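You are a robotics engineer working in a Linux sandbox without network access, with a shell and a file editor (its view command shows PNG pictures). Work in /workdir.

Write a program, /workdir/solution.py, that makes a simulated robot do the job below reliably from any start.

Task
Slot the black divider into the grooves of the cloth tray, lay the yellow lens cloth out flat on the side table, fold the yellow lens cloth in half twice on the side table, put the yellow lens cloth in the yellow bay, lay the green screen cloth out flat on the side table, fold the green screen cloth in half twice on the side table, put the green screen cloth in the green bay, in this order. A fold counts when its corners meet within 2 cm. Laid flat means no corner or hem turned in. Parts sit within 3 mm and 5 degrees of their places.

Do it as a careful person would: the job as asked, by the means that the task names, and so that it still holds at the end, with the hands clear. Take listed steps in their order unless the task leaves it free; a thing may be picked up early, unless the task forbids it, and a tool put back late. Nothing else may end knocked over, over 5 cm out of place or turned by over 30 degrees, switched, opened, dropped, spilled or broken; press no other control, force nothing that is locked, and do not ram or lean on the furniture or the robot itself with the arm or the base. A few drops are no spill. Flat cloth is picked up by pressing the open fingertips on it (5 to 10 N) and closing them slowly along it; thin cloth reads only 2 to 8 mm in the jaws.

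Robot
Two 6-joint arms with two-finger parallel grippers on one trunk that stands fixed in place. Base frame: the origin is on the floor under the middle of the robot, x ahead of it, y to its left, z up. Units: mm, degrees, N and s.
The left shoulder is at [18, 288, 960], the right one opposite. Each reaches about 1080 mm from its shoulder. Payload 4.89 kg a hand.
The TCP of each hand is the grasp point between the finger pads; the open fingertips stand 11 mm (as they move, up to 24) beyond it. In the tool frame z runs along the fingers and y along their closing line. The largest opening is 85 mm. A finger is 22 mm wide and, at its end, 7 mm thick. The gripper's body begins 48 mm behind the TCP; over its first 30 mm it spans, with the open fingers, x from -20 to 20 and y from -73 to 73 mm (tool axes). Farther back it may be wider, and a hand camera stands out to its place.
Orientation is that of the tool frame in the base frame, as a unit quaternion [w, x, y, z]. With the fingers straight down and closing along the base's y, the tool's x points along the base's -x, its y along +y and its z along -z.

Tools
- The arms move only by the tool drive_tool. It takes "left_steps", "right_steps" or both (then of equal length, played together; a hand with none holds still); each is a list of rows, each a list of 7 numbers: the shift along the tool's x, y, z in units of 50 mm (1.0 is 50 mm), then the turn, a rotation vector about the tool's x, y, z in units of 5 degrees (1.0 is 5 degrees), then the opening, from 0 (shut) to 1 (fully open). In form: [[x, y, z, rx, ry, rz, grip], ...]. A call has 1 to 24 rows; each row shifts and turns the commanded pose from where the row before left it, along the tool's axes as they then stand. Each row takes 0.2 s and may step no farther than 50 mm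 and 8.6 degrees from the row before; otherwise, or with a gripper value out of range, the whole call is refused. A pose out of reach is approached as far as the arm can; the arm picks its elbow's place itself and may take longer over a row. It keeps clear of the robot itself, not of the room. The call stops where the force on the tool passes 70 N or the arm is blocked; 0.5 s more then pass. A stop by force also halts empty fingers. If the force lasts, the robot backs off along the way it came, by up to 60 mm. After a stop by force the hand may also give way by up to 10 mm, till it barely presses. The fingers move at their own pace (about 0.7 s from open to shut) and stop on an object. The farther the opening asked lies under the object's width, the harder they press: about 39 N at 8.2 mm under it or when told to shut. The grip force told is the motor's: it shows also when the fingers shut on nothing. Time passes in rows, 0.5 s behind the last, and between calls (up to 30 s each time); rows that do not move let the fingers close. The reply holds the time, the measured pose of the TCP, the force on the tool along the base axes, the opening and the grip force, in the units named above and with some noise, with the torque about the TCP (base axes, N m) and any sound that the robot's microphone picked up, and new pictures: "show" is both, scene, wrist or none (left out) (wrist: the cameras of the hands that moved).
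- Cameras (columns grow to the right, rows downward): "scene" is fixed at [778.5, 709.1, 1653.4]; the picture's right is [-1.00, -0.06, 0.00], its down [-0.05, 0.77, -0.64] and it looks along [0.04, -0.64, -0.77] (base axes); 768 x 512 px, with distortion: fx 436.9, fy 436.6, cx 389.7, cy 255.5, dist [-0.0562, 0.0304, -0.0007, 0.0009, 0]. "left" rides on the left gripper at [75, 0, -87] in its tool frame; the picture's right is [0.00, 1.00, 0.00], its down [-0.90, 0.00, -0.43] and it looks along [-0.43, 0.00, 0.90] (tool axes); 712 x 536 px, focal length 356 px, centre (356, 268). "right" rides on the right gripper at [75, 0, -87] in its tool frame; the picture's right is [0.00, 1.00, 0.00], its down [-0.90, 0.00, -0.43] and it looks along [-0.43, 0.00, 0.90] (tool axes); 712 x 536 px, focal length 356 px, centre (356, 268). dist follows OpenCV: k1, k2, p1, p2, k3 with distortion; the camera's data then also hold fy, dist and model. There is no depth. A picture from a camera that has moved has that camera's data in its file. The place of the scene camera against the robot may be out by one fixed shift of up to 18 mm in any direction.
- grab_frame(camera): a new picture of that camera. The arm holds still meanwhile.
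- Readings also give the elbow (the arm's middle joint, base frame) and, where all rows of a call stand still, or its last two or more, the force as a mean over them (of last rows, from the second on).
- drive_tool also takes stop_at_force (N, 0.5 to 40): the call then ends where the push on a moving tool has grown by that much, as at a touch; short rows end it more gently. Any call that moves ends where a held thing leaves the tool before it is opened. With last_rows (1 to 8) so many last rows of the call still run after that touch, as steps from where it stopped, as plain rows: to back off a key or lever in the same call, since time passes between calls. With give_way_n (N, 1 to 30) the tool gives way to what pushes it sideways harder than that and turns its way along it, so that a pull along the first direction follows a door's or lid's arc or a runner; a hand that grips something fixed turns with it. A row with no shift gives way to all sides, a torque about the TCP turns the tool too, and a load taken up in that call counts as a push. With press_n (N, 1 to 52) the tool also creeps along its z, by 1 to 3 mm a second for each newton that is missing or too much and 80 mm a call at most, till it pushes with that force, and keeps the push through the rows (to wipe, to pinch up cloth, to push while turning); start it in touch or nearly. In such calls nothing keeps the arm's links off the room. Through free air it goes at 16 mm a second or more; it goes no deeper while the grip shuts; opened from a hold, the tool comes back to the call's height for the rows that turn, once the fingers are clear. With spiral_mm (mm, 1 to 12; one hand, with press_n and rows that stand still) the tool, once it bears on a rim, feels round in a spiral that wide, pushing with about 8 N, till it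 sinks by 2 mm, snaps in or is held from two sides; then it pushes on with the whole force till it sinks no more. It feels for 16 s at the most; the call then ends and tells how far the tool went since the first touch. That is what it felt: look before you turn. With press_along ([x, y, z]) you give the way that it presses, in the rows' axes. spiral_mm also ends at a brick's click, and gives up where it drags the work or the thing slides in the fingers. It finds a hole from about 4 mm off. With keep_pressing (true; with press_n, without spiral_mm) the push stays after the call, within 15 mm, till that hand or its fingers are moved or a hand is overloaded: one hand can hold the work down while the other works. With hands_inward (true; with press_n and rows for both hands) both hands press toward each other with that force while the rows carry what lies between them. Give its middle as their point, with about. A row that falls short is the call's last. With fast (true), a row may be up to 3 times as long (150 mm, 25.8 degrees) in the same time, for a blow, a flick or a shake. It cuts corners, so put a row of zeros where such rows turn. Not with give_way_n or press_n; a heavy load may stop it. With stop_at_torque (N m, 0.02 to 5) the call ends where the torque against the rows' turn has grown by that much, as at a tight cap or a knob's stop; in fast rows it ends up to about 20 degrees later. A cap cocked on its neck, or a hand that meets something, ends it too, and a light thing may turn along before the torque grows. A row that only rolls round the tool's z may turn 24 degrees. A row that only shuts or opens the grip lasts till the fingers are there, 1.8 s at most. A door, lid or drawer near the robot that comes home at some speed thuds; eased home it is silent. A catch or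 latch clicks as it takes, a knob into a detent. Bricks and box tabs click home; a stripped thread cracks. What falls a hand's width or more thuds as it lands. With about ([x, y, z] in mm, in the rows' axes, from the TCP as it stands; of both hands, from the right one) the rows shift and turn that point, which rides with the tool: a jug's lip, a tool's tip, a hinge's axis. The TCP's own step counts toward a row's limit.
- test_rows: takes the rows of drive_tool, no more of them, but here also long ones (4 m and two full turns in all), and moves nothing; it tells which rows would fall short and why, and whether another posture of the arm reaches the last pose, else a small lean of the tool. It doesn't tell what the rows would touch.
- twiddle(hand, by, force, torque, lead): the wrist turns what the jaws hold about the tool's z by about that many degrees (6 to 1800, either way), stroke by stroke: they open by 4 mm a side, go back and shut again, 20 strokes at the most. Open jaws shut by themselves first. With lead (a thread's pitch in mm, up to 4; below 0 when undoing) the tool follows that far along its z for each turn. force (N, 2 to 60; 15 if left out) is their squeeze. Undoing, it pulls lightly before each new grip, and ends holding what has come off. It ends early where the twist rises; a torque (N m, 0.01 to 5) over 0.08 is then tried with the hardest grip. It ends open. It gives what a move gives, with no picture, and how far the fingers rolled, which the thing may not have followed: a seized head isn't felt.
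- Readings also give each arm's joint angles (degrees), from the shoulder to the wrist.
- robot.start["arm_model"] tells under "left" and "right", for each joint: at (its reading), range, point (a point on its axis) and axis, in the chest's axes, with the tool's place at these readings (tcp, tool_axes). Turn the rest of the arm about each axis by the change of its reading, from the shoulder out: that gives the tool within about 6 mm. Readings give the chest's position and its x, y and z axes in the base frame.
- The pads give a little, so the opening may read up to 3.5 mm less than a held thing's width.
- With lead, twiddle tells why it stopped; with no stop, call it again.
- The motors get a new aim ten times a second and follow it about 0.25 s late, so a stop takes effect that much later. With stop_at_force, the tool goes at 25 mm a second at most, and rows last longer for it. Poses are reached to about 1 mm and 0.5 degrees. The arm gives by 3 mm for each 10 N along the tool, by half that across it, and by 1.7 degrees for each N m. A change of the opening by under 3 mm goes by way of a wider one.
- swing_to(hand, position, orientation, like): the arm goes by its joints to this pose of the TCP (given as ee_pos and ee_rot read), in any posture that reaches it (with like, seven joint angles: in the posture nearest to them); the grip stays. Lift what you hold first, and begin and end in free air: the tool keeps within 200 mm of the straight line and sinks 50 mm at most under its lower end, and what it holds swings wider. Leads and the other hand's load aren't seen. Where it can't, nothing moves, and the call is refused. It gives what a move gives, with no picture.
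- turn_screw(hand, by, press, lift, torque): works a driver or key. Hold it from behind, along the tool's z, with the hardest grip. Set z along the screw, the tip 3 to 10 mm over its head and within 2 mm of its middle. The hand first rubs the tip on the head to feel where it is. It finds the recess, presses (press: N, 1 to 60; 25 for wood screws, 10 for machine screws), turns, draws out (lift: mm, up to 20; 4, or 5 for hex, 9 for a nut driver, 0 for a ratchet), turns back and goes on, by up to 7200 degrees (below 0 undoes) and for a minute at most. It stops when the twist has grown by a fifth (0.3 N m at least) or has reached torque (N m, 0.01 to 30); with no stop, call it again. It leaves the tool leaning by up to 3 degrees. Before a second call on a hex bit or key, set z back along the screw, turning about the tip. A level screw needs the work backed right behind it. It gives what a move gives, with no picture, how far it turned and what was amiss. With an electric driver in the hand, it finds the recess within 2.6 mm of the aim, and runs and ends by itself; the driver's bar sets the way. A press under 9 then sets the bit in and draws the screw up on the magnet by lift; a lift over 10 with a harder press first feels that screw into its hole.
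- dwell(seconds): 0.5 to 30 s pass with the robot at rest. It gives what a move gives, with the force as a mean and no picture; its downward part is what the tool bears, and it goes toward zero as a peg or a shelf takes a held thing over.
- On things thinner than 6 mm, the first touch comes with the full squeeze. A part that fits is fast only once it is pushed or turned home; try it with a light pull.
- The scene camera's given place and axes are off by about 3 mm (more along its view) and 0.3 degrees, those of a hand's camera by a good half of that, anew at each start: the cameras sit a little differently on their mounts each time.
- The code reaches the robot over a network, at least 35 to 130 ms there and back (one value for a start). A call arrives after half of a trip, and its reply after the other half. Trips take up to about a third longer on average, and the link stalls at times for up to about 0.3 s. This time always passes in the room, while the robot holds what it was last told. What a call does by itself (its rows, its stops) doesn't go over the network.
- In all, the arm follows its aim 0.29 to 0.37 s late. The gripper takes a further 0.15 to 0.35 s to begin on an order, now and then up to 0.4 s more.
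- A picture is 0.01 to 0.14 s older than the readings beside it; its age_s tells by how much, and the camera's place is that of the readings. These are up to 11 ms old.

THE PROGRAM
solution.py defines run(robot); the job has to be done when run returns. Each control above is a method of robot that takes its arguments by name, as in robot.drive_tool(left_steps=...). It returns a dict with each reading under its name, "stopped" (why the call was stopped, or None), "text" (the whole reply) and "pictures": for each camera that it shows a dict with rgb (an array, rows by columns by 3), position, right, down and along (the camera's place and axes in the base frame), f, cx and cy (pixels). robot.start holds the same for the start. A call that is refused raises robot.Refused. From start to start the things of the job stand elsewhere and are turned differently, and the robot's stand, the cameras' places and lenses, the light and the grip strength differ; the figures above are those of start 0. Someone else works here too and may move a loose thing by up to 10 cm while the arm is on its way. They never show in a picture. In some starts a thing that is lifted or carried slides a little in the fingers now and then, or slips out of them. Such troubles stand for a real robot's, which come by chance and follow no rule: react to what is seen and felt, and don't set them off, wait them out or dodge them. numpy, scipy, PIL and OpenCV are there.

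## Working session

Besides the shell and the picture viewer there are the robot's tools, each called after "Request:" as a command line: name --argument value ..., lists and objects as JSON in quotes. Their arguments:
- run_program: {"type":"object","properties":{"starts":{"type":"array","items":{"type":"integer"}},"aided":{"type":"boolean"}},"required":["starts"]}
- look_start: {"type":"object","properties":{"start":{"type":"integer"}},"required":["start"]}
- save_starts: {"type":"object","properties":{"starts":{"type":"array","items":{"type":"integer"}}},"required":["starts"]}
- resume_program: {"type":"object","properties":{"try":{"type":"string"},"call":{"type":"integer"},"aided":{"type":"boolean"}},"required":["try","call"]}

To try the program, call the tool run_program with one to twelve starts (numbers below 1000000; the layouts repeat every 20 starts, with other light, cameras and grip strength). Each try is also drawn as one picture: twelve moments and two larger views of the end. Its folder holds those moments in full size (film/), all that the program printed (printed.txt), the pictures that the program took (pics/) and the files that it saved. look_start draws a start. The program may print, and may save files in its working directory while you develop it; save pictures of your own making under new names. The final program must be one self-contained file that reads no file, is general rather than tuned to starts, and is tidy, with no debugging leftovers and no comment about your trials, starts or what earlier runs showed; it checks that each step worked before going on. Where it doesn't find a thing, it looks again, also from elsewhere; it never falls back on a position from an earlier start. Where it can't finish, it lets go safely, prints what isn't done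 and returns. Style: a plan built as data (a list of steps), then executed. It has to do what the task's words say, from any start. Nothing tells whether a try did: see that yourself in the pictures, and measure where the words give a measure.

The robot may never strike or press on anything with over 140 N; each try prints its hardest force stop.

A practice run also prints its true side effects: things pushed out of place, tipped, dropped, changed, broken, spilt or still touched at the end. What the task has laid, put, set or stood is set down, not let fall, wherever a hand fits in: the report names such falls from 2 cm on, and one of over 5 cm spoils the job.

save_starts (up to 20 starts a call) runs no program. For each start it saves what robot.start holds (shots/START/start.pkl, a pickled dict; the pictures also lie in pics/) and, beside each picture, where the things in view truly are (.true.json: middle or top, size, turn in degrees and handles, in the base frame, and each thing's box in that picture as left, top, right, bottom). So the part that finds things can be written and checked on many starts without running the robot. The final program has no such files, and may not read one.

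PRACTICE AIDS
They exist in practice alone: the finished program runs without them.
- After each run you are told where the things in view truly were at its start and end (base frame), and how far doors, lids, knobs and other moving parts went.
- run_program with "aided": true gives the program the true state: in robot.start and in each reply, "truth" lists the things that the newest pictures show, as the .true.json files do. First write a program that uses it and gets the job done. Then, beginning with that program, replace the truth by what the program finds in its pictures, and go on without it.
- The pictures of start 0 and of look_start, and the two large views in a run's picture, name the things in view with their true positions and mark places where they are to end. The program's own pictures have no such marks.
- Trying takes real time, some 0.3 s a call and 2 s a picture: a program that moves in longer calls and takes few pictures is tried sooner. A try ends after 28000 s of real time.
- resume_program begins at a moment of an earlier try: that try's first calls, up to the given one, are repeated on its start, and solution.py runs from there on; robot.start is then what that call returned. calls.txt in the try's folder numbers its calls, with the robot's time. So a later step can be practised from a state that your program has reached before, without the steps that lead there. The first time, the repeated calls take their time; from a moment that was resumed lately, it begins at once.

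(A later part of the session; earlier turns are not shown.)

View /workdir/dev/g.png

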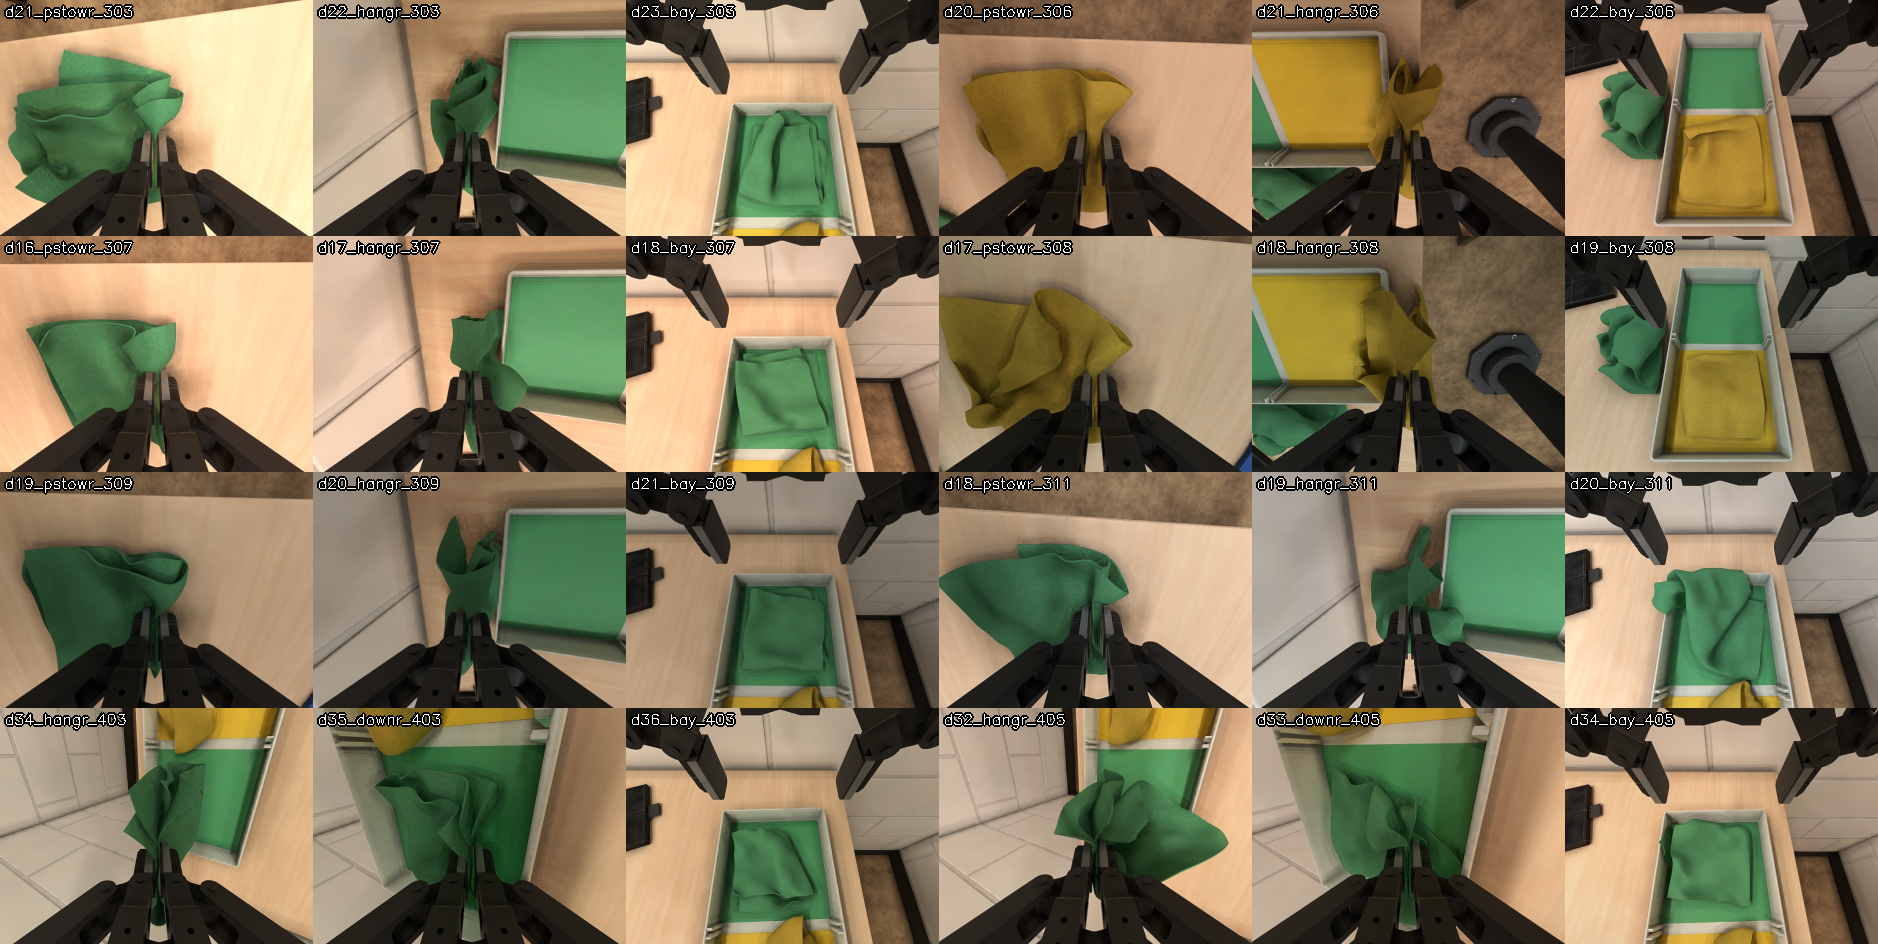

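```bash
cd /workdir && sed -n 14,60p runs/017_start708/log.txt | cut -c1-220; echo; sed -n 14,62p runs/017_start714/log.txt | cut -c1-220; grep -h INSERT runs/01[3-7]_*/log.txt | awk '{print $2, $6}' | tr '\n' ';'
```

```text
#9 t35 clk 27.6 R[12] [821, -431, 929] e1 F[-0.3, -1.2, -0.2] g85.3
  tray [ 818.  -456.2] -0.16 [322.  155.3 322.  153.5]
TRAY Box(middle=array([ 819.86147308, -456.20577621]), way=array([ 0.99999622, -0.00274927]), length=340.0, width=168.0) error [-1.24517832e-02  1.86152755e+00  5.01206991e-05]
#10 t39 clk 31.1 L[13] [693, 193, 1153] e5 F[0.7, -0.5, -0.5] g85.3 R[13] [691, -188, 1152] e3 F[-0.5, -0.1, 0.5] g85.3
#11 t46 clk 34.7 L[10] [619, 282, 1025] e2 F[-0.1, 0.1, -0.4] g85.3 R[10] [715, -189, 916] e3 F[0.6, 0.2, -0.6] g85.3
  line ([709.9, -198.8], 158, 8)
#12 t48 clk 36.0 R[2] [710, -199, 914] e1 F[0.2, 0.2, 0.9] g85.3
  line ([709.2, -199.2], 157, 8)
#13 t50 clk 38.0 R[5] [708, -199, 821] e1 F[-0.3, 0.2, 0.0] g33.4
#14 t52 clk 40.3 R[8] [710, -198, 792] e2 F[0.2, 0.1, -0.4] g33.4
#15 t54 clk 41.9 R[1] [710, -198, 792] e2 F[-0.3, -0.6, 0.0] g2.6
#16 t57 clk 43.8 R[6] [710, -201, 858] e2 F[-0.1, 0.4, 0.5] g2.6
#17 t63 clk 46.1 R[8] [818, -427, 930] e5 F[-0.7, 0.2, -0.6] g2.6
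  tray [ 820.  -456.4] -0.19 [322.  154.9 322.  153.6]
  plate end 79.2 black 71 light 143
#18 t66 clk 48.0 R[5] [822, -459, 837] e3 F[-0.4, -0.5, 0.1] g2.6
#19 t67 clk 49.0 R[1] [821, -457, 835] e1 F[0.1, -0.3, -0.5] g2.6
#20 t69 clk 50.5 R[12] [820, -458, 827] e39 F[0.6, 0.2, 0.4] g2.6 STOP stopped in row 4 (right hand): the force on the tool changed by as muc
INSERT 0 offset -0.8 depth 38.7
#21 t71 clk 51.8 R[3] [818, -459, 866] e2 F[-0.1, -0.3, -0.1] g2.6
#22 t76 clk 53.4 R[4] [822, -430, 929] e3 F[-0.1, -0.2, 0.2] g2.6
  tray [ 820.  -456.2] -0.12 [322.  155.2 322.  153.2]
  plate end 79.2 black 97 light 157
#23 t79 clk 55.3 R[5] [822, -457, 836] e2 F[-0.3, 0.7, -0.1] g2.6
#24 t80 clk 56.3 R[1] [820, -455, 836] e1 F[-0.2, -1.1, 0.9] g2.6
#25 t83 clk 57.9 R[13] [819, -456, 825] e38 F[0.4, 0.6, -1.0] g2.6 STOP stopped in row 5 (right hand): the force on the tool changed by as muc
INSERT 1 offset -0.8 depth 37.5
#26 t85 clk 59.3 R[3] [819, -456, 864] e1 F[0.4, -0.2, -0.1] g2.6
#27 t89 clk 60.8 R[4] [819, -430, 932] e4 F[0.3, -0.8, -0.5] g2.6
  tray [ 820.  -456.2] -0.15 [322.  155.3 322.  153.6]
  plate end 79.2 black 31 light 135
#28 t92 clk 62.7 R[5] [821, -457, 834] e3 F[0.4, 0.5, -0.6] g2.6
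#29 t93 clk 63.8 R[1] [820, -458, 836] e0 F[1.0, 0.2, -1.0] g2.6
#30 t96 clk 65.3 R[13] [820, -460, 828] e40 F[0.0, 0.6, -0.6] g2.6 STOP stopped in row 5 (right hand): the force on the tool changed by as muc
INSERT 2 offset -0.8 depth 40.0
#31 t97 clk 66.6 R[3] [821, -459, 866] e2 F[0.0, -0.2, -0.6] g2.6
#32 t102 clk 70.8 R[17] [646, -57, 833] e2 F[-0.1, -0.7, -0.9] g2.6
#33 t107 clk 74.1 R[16] [645, -58, 788] e20 F[-0.7, 0.8, 0.8] g2.6 STOP stopped in row 14 (right hand): the force on the tool changed by as mu
#34 t109 clk 75.7 R[4] [645, -58, 788] e19 F[-0.1, -1.2, 11.4] g2.6
LEVEL reach 24.4
#35 t111 clk 77.2 R[4] [645, -57, 854] e4 F[-0.9, -0.1, -0.4] g2.6
#36 t117 clk 80.4 R[12] [820, -433, 927] e2 F[1.1, -0.7, -1.5] g2.6
  tray [ 820.  -456.3] -0.20 [322.  154.9 322.  153.8]
  plate end 79.2 black 85 light 146
#37 t120 clk 82.3 R[5] [819, -456, 839] e3 F[0.5, 0.3, -0.9] g2.6
#38 t122 clk 83.2 R[1] [820, -458, 836] e1 F[-0.4, -0.6, -0.3] g2.6
#39 t124 clk 84.9 R[12] [820, -456, 825] e37 F[0.3, 1.1, -0.8] g2.6 STOP stopped in row 5 (right hand): the force on the tool changed by as muc

#9 t46 clk 28.1 R[12] [820, -429, 929] e1 F[-0.1, 0.3, -0.8] g85.2
  tray [ 820.5 -454.5] -0.02 [325.  157.4 325.  154.2]
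TRAY Box(middle=array([ 820.25      , -454.14356995]), way=array([ 9.99999916e-01, -4.09780615e-04]), length=340.0, width=168.0) error [ 0.40340056 -0.25114071 -0.00206767]
#10 t55 clk 31.6 L[13] [689, 190, 1156] e2 F[-0.1, -1.1, -0.7] g84.8 R[13] [691, -190, 1154] e1 F[-0.4, 0.2, 0.8] g85.2
#11 t65 clk 35.7 L[12] [618, 282, 1024] e2 F[0.0, -0.1, 0.7] g84.8 R[12] [725, -197, 914] e1 F[0.4, -0.4, 0.0] g85.2
  line None
#12 t70 clk 37.7 R[5] [622, -145, 934] e1 F[-0.2, -0.1, 0.5] g85.2
#13 t74 clk 39.5 R[5] [730, -166, 933] e1 F[0.5, 0.2, 0.0] g85.2
#14 t77 clk 41.3 R[5] [838, -189, 935] e1 F[0.4, -0.1, -0.4] g85.2
   T []
FIT 1.05 [722.8, -201.6, 766.5, 78.4, 0.0, -93.7]
#15 t81 clk 44.6 R[7] [719, -201, 821] e1 F[0.2, -0.1, -0.1] g40.4
#16 t84 clk 47.0 R[8] [722, -201, 792] e0 F[0.7, -1.0, -0.4] g40.4
#17 t88 clk 49.0 R[1] [721, -201, 792] e0 F[0.2, 0.9, 0.0] g2.8
#18 t91 clk 51.0 R[6] [720, -202, 859] e1 F[0.0, 0.3, -0.8] g2.8
#19 t95 clk 53.4 R[8] [644, -57, 833] e2 F[0.0, -0.8, -0.3] g0.0
SETBACK the grip was lost
#20 t98 clk 55.0 R[1] [643, -57, 832] e2 F[0.6, 0.2, -0.4] g20.1
#21 t99 clk 57.0 R[6] [643, -57, 903] e1 F[0.3, -0.5, 0.3] g20.1
#22 t104 clk 60.2 R[12] [820, -428, 928] e2 F[-0.2, -0.3, 0.4] g85.2
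  tray [ 820.2 -454.2] 0.10 [326.4 156.4 324.8 154.7]
  seated line at -4.0 contrast 0.96
STEP slot the divider into the tray 1 clk 60
#23 t110 clk 63.7 L[13] [690, 190, 1154] e1 F[0.7, -0.4, -0.1] g84.8 R[13] [691, -189, 1153] e2 F[0.5, 0.5, -0.1] g85.2
#24 t118 clk 68.2 L[14] [619, 285, 1023] e1 F[0.7, -0.5, 0.0] g84.8 R[14] [1086, -311, 912] e4 F[-2.3, 0.7, 0.7] g86.0
  line None
#25 t122 clk 70.4 R[6] [984, -278, 933] e1 F[-0.2, -0.2, 0.3] g85.0
#26 t125 clk 72.5 R[6] [1082, -282, 929] e3 F[-3.5, 0.8, 0.3] g85.0
   T []
FIT 0.10 [1109.5, -310.9, 756.8, 91.6, -0.3, 70.2]
#27 t132 clk 77.2 R[11] [722, -199, 913] e4 F[-0.3, -0.2, 0.2] g85.0
  line None
#28 t135 clk 79.2 R[5] [616, -148, 934] e1 F[-0.8, -0.2, 0.1] g85.0
#29 t138 clk 81.0 R[5] [724, -172, 933] e1 F[-0.6, -1.3, 0.6] g85.0
#30 t141 clk 82.8 R[5] [832, -191, 933] e1 F[0.0, -0.6, -1.1] g85.0
   T []
FIT -0.61 [712.8, -249.9, 757.8, 73.3, 0.0, 88.8]
#31 t148 clk 86.9 R[8] [643, -56, 914] e1 F[-0.4, -0.3, 0.1] g85.0
  line ([644.0, -61.5], 156, 3)
#32 t149 clk 88.9 R[5] [644, -62, 823] e1 F[0.4, -0.4, 1.0] g34.2
#33 t152 clk 91.3 R[8] [645, -62, 790] e2 F[0.0, -0.3, 0.2] g34.2
#34 t154 clk 92.9 R[1] [644, -62, 790] e2 F[0.9, -0.5, 0.1] g2.9
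#35 t156 clk 95.1 R[6] [644, -62, 857] e2 F[-0.4, -0.6, 0.1] g0.0 STOP stopped in row 6 (right hand): the held thing left the tool; the comma
SETBACK the grip was lost
#36 t158 clk 96.7 R[1] [644, -62, 857] e2 F[-0.4, -0.8, 0.5] g20.0
#37 t160 clk 98.7 R[6] [644, -62, 927] e1 F[0.5, -0.3, 0.0] g20.0
#38 t164 clk 101.9 R[12] [822, -429, 929] e1 F[-0.8, 0.7, 0.1] g85.2
  tray [ 820.4 -454.3] 0.15 [325.6 156.3 324.8 154.6]
  seated line at -4.0 contrast 0.96
0 23.1;0 3.4;0 7.8;0 4.2;0 4.1;0 4.7;0 9.0;0 4.8;0 37.2;1 4.0;0 37.4;1 7.8;0 39.7;1 38.6;0 4.6;0 36.5;1 4.8;0 4.0;0 37.2;1 4.4;0 4.0;0 14.1;0 4.1;0 37.9;1 37.8;2 39.1;3 37.1;4 40.0;5 4.2;0 36.3;1 5.7;0 40.7;1 6.7;0 37.8;1 38.7;2 39.0;3 14.8;0 4.0;0 37.9;1 37.4;2 4.7;0 15.2;0 37.2;1 41.8;2 13.0;0 12.0;0 38.7;1 37.5;2 40.0;3 36.5;4 40.0;5 40.0;6 39.2;7 39.6;0 16.1;0 37.7;1 38.1;2 29.3;0 36.1;1 2.8;0 37.5;1 39.0;2 24.9;0 37.2;1 37.4;2 37.2;3 15.4;0 21.7;0 11.8;0 38.1;1 43.8;2 41.9;3 23.6;0 5.4;0 37.7;1 36.4;2 39.8;3 36.0;4 4.2;
```

```bash
cd /workdir; ls; ls dev; wc -l dev/core.py dev/table.py dev/cloth.py dev/main.py dev/dbg.py
```

```text
dev
pics
runs
shots
solution.py
start0
an17.py
an17b.py
build.py
cloth.py
cloth_010.py
core.py
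corners.py
dbg.py
exp1.py
exp2.py
exp3.py
exp4.py
exp5.py
exp6.py
g.png
g2.png
grid.py
lib0.py
lint.py
m0.png
m12.png
m18.png
m6.png
main.py
mont.py
old
pic.py
slide.py
stats.py
sum.py
t1.py
t2.py
t3.py
t4.py
table.py
vis.py
x13.py
x14.py
x15.py
  335 dev/core.py
  515 dev/table.py
  478 dev/cloth.py
   60 dev/main.py
   63 dev/dbg.py
 1451 total
```

```bash
cd /workdir; cat dev/core.py
```

```text
"""Slot the divider into the cloth tray, then lay out, fold and stow the yellow and the green cloth.

Lengths are in mm and angles in degrees, in the robot's base frame; heights are above the side table.
"""
import itertools
import re
from collections import Counter, namedtuple
from functools import partial

import cv2
import numpy as np
from scipy.optimize import differential_evolution
from scipy.spatial.transform import Rotation

HANDS = ("left", "right")
SIDE = {"left": 1.0, "right": -1.0}
OTHER = {"left": "right", "right": "left"}
UP = np.array([0.0, 0.0, 1.0])
FULL_GAP = 85.0
TIP = 24.0  # closed fingertips beyond the TCP
HELD = 0.7  # the jaws hold something when they stay this much wider than asked


class Setback(Exception):
    """A step did not work out; it can be tried again."""


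# ---------------------------------------------------------------- geometry

def norm(v):
    return np.linalg.norm(v, axis=-1)


def unit(v):
    v = np.asarray(v, float)
    return v / max(norm(v), 1e-9)


def heading(v):
    return float(np.degrees(np.arctan2(v[1], v[0])))


def toward(angle):
    return np.array([np.cos(np.radians(angle)), np.sin(np.radians(angle))])


def wrap(angle, period=360.0):
    return (angle + period / 2) % period - period / 2


def across(v):
    return np.array([-v[1], v[0]])


def jaw_yaw(line, near):
    """The yaw nearest to near at which the jaws close along the line."""
    return near + wrap(heading(line) - 90 - near, 180)


def tool_axes(yaw, lean=(0.0, 0.0)):
    """Fingers down, turned by yaw; lean is the way the fingertips slant, a level vector in degrees."""
    slant = Rotation.from_rotvec([lean[1], -lean[0], 0.0], degrees=True)
    return (slant * Rotation.from_euler("z", yaw, degrees=True)).as_matrix() @ np.diag([-1.0, 1.0, -1.0])


def fit_line(points):
    middle = points.mean(0)
    way = np.linalg.svd(points - middle, full_matrices=False)[2][0]
    return middle, way * np.sign(way @ (points[-1] - points[0]))


def crossing(first, second):
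    (p, u), (q, v) = first, second
    return p + u * np.linalg.lstsq(np.stack([u, -v], 1), q - p, rcond=None)[0][0]


def patch(middle, way, length, width):
    """Points that cover a rectangle."""
    a, b = np.meshgrid(np.arange(-length / 2, length / 2 + 1, 2), np.arange(-width / 2, width / 2 + 1, 2))
    return middle + a.reshape(-1, 1) * way + b.reshape(-1, 1) * across(way)


def fit_quad(border):
    """Where the four sides of an outline cross: near right, far right, far left, near left."""
    box = cv2.boxPoints(cv2.minAreaRect(border.astype(np.float32))).astype(float)
    if cv2.contourArea(box.astype(np.float32), True) < 0:
        box = box[::-1]
    for reach in (25, 8):
        lines = []
        for a, b in zip(box, np.roll(box, -1, 0)):
            way = unit(b - a)
            share = (border - a) @ way / max(norm(b - a), 1.0)
            near = border[(abs(share - 0.5) < 0.4) & (abs((border - a) @ across(way)) < reach)]
            if len(near) > 20:
                line = cv2.fitLine(near.astype(np.float32), cv2.DIST_HUBER, 0, 0.01, 0.01).ravel()
                a, way = line[2:], line[:2]
            lines.append((a, way))
        box = np.array([crossing(lines[k - 1], lines[k]) for k in range(4)], float)
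    return np.roll(box, -np.argmin(box.sum(1)), 0)


class Box(namedtuple("Box", "middle way length width")):
    """A level rectangle; way runs along its length."""

    @classmethod
    def around(cls, points):
        middle, (a, b), angle = cv2.minAreaRect(np.asarray(points, np.float32))
        return cls(np.array(middle), toward(angle + 90 * (b > a)), max(a, b) + 1, min(a, b) + 1)

    def holds(self, points, margin=0.0):
        offset = points - self.middle
        return (abs(offset @ self.way) < self.length / 2 + margin) & (abs(offset @ across(self.way)) < self.width / 2 + margin)


# ---------------------------------------------------------------- arms

class Arms:
    """Both arms, moved by poses in the base frame. A pose is a TCP position and the tool's axes."""

    def __init__(self, robot):
        self.robot = robot
        self.now = dict(robot.start)
        self.grip = {h: min(self.gap(h), FULL_GAP) for h in HANDS}
        self.grip = {h: (0.0 if self.now[h + "_gripper_force"] > 5 else self.grip[h]) for h in HANDS}  #D
        self.aim = {h: self.measured(h) for h in HANDS}  #D
        chest, axes = np.array(self.now["chest position"]), np.array(self.now["chest axes"])
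        self.base = {h: chest + np.array(self.now["arm_model"][h]["point"][0]) @ axes for h in HANDS}

    def measured(self, hand):
        w, x, y, z = self.now[hand + "_ee_rot"]
        return np.array(self.now[hand + "_ee_pos"], float), Rotation.from_quat([x, y, z, w]).as_matrix()

    def gap(self, hand):
        return self.now[hand + "_finger_gap"]

    def holds(self, hand):
        return self.gap(hand) > self.grip[hand] + HELD

    def tip(self, hand):
        p, axes = self.measured(hand)
        return p + TIP * axes[:, 2]

    def shifted(self, hand, shift):
        p, axes = self.measured(hand)
        return p + shift, axes

    def yaw(self, hand):
        axes = self.measured(hand)[1]
        slant = Rotation.align_vectors([-UP], [axes[:, 2]])[0].as_matrix()
        return heading(-(slant @ axes)[:, 0])

    def span(self, hand, p, axes):
        """How far upper arm and forearm have to stretch for this pose."""
        wrist = p - 242.0 * axes[:, 2] - self.base[hand]
        bearing = heading(wrist) + SIDE[hand] * np.degrees(np.arcsin(min(134.0 / norm(wrist[:2]), 1.0)))
        out = np.append(toward(bearing), 0.0)
        link = unit(np.cross(axes[:, 2], np.cross(UP, out)))
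        wrist = wrist - 100.0 * link * np.sign(link @ out)
        return float(np.hypot(wrist @ out, wrist[2]))

    def pose(self, hand, tip, yaw, level_jaws=False, lean=(0.0, 0.0)):
        """The most upright pose with the closed fingertips at tip, or None if that is out of reach."""
        tip = np.asarray(tip, float)
        way = unit((tip - self.base[hand])[:2])
        if level_jaws:
            way = toward(yaw) * np.sign(toward(yaw) @ way)
        for slant in range(46):
            axes = tool_axes(yaw, way * slant + lean)
            p = tip - TIP * axes[:, 2]
            if self.span(hand, p, axes) < 800.0:
                return p, axes
        return None

    def drive(self, rows, show="none", **options):
        """Play rows for one or both hands; gives the reply and the number of rows that were played."""
        count = max(len(steps) for steps in rows.values())
        for first in range(0, count, 24):
            reply = self.robot.drive_tool(show=show if first + 24 >= count else "none", **options,
                                          **{h + "_steps": steps[first:first + 24] for h, steps in rows.items()})
            dcall(self, reply, rows)  #D
            self.now.update(reply)
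            if reply["stopped"]:
                row = re.search(r"row (\d+)", reply["stopped"])
                count = min(count, first + (int(row.group(1)) if row else 1))
                break
        self.grip.update({h: steps[-1][6] * FULL_GAP for h, steps in rows.items()})
        return reply, count

    def rows(self, stages, step, turn, gaps):
        """Rows through the stages, easing into the last, and the stage that each row belongs to."""
        hands = [h for h in HANDS if any(h in stage for stage in stages)]
        at = {h: self.measured(h) for h in hands}
        rows, owner = {h: [] for h in hands}, []
        for index, stage in enumerate(stages):
            goal = {h: stage.get(h, at[h]) for h in hands}
            turns = {h: Rotation.from_matrix(at[h][1].T @ goal[h][1]).as_rotvec(degrees=True) for h in hands}
            length = max(norm(goal[h][0] - at[h][0]) for h in hands)
            count = int(np.ceil(max(length / step, max(map(norm, turns.values())) / turn, 0.01)))
            shares = [1.0] * count + [0.3] * int(index == len(stages) - 1 and length / count > 12)
            owner += [index] * len(shares)
            for h in hands:
                axes, grip = at[h][1], gaps.get(h, self.grip[h]) / FULL_GAP
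                for share in np.array(shares) / sum(shares):
                    shift = axes.T @ (goal[h][0] - at[h][0]) * share
                    rows[h].append([float(v) for v in (*shift / 50, *turns[h] * share / 5, grip)])
                    axes = axes @ Rotation.from_rotvec(turns[h] * share, degrees=True).as_matrix()
            at = goal
        self.aim.update(at)  #D
        return rows, owner

    def move(self, *stages, step=45.0, turn=8.4, rest=0, gaps=None, holding=(), **options):
        """Each stage maps hands to poses; the hands pass through the stages together."""
        if any(pose is None for stage in stages for pose in stage.values()):
            raise Setback("a place is out of reach")
        for _ in range(4):
            rows, owner = self.rows(stages, step, turn, gaps or {})
            reply, played = self.drive({h: r + [[0.0] * 6 + r[-1][6:]] * rest for h, r in rows.items()}, **options)
            if not all(map(self.holds, holding)):
                raise Setback("the grip was lost")
            if "left the tool" not in (reply["stopped"] or ""):
                break
            stages = stages[owner[min(played, len(owner)) - 1]:]
        if reply["stopped"] and "stop_at_force" not in options and "left the tool" not in reply["stopped"]:
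            raise Setback("an arm was stopped: " + reply["stopped"])
        return reply

    def touch(self, hand, pose, force=4.0, press=None):
        """Go slowly toward a pose; tells whether something was met, and then leans on it with press."""
        met = bool(self.move({hand: pose}, step=4, stop_at_force=force)["stopped"])
        if met and press:
            self.fingers({hand: [self.grip[hand]] * 4}, press_n=press)
        return met

    def fingers(self, gaps, **options):
        """One still row for each opening."""
        return self.drive({h: [[0.0] * 6 + [float(g) / FULL_GAP] for g in np.atleast_1d(gap)] for h, gap in gaps.items()}, **options)[0]

    def pictures(self, poses, *by_way_of, **options):
        """Go to the poses and take a picture with each of those hands."""
        shots = self.move(*by_way_of, poses, rest=1, show="wrist", **options)["pictures"]
        return [shots[h] if h in shots else self.robot.grab_frame(camera=h)["pictures"][h] for h in poses]


# ---------------------------------------------------------------- pictures

ORIGIN = np.array([480.0, -660.0])
SHAPE = (680, 1320)
GRID = np.stack(np.meshgrid(np.arange(SHAPE[0]), np.arange(SHAPE[1]), indexing="ij"), -1) + ORIGIN
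LINE = 12  # a dark bar up to this wide is a line
COLOURS = {"yellow": (36, 64, 0.54, 0.15), "green": (95, 170, 0.25, 0.08)}  # hue range, least saturation and value


def cell(points):
    index = np.round(np.asarray(points) - ORIGIN).astype(int)
    return np.clip(index[..., 0], 0, SHAPE[0] - 1), np.clip(index[..., 1], 0, SHAPE[1] - 1)


def sample(picture, points):
    """The colours that a hand camera sees at a 2-d array of points, and where the open fingers leave them in view."""
    offset = points - np.asarray(picture["position"])
    depth = np.maximum(offset @ picture["along"], 1.0)
    x, y = offset @ picture["right"] / depth, offset @ picture["down"] / depth
    column, row = (picture["f"] * x + picture["cx"]).astype(np.float32), (picture["f"] * y + picture["cy"]).astype(np.float32)
    rows, columns = picture["rgb"].shape[:2]
    fingers = (y > 0.66) | (y > 0.11 + 0.7 * np.maximum(abs(x) - 0.47, 0)) & (abs(x) > 0.3 + 0.6 * np.maximum(y - 0.33, 0))
    seen = (column > 2) & (column < columns - 3) & (row > 2) & (row < rows - 3) & ~fingers
    return cv2.remap(picture["rgb"], column, row, cv2.INTER_LINEAR), seen


def grown(mask, radius):
    """A mask widened by a radius, or narrowed by a negative one."""
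    if radius < 0:
        return ~grown(~mask, -radius)
    return cv2.distanceTransform((~mask).astype(np.uint8), cv2.DIST_L2, 5) <= radius + 0.01


def regions(mask, least):
    """The connected regions of at least that area, largest first."""
    count, labels, stats, _ = cv2.connectedComponentsWithStats(mask.astype(np.uint8))
    areas = stats[:, cv2.CC_STAT_AREA]
    return [labels == k for k in sorted(range(1, count), key=lambda k: -areas[k]) if areas[k] >= least]


def outline(region):
    """A region's border, counter-clockwise, a point every millimetre."""
    contours = cv2.findContours(region.astype(np.uint8), cv2.RETR_EXTERNAL, cv2.CHAIN_APPROX_NONE)[0]
    points = max(contours, key=cv2.contourArea)[:, 0, ::-1] + ORIGIN
    if cv2.contourArea(points.astype(np.float32), True) < 0:
        points = points[::-1]
    points = (np.roll(points, 1, 0) + 2 * points + np.roll(points, -1, 0)) / 4
    closed = np.vstack([points, points[:1]])
    length = np.append(0, np.cumsum(norm(np.diff(closed, axis=0))))
    return np.stack([np.interp(np.arange(0, length[-1], 1.0), length, closed[:, k]) for k in (0, 1)], 1)


class TopView:
    """A picture redrawn on the level plane at z, a pixel to the millimetre."""

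    def __init__(self, picture, z):
        self.rgb, self.seen = sample(picture, np.dstack([GRID, np.full(SHAPE, z)]))
        smooth = cv2.GaussianBlur(self.rgb, (0, 0), 0.8).astype(np.float32) / 255
        self.hue, self.saturation, self.value = cv2.split(cv2.cvtColor(smooth, cv2.COLOR_RGB2HSV))
        warm = (self.hue > 12) & (self.hue < 42) & (self.saturation > 0.16) & (self.saturation < 0.54)
        self.light = np.percentile(self.value[warm], 80) if warm.any() else 1.0
        lit = warm & (self.value > 0.9 * self.light)
        tint = np.median(self.saturation[lit]) if lit.any() else 0.3
        glare = (self.value > 0.97) & (self.saturation < 0.5)
        self.wood = self.seen & (glare | warm & (self.saturation > 0.7 * tint) & (self.value > 0.45 * self.light))

    def colour(self, name):
        low, high, saturation, value = COLOURS[name]
        return (self.hue > low) & (self.hue < high) & (self.saturation > saturation) & (self.value > value)

    def cool(self):
        """Green or blue."""
        return (self.hue > 80) & (self.hue < 270) & (self.saturation > 0.25) & (self.value > 0.1 * self.light)

    def lines(self, width):
        """How much darker than both their sides lines up to that width are; zero elsewhere."""
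        around = cv2.morphologyEx(self.value, cv2.MORPH_CLOSE, np.ones((width, width))) + 1e-3
        darkest = cv2.erode(self.value, np.ones((7, 7)))
        return ((self.value < (around + darkest) / 2) & (darkest < 0.7 * around) & ~grown(self.cool(), 2)) * (1 - self.value / around)

    def black(self):
        """Narrow faces that are very dark, or dark and, unlike shadows on the wood, grey."""
        red, _, blue = cv2.split(cv2.GaussianBlur(self.rgb.astype(np.float32), (0, 0), 1.0) + 4)
        grey = blue / red > 1.08 * np.median((blue / red)[self.wood] if self.wood.any() else 0.7)
        dark = (self.value < np.where(grey, 0.5, 0.33) * self.light) & ~self.cool()
        wide = grown(grown(dark | ~self.seen, -38), 50)
        return grown(grown(dark & self.seen & ~wide, -1), 1)


def agreed(views, masks):
    """Where all the views that see a place have it in their masks."""
    return np.any([v.seen for v in views], 0) & np.all([mask | ~v.seen for v, mask in zip(views, masks)], 0)
```

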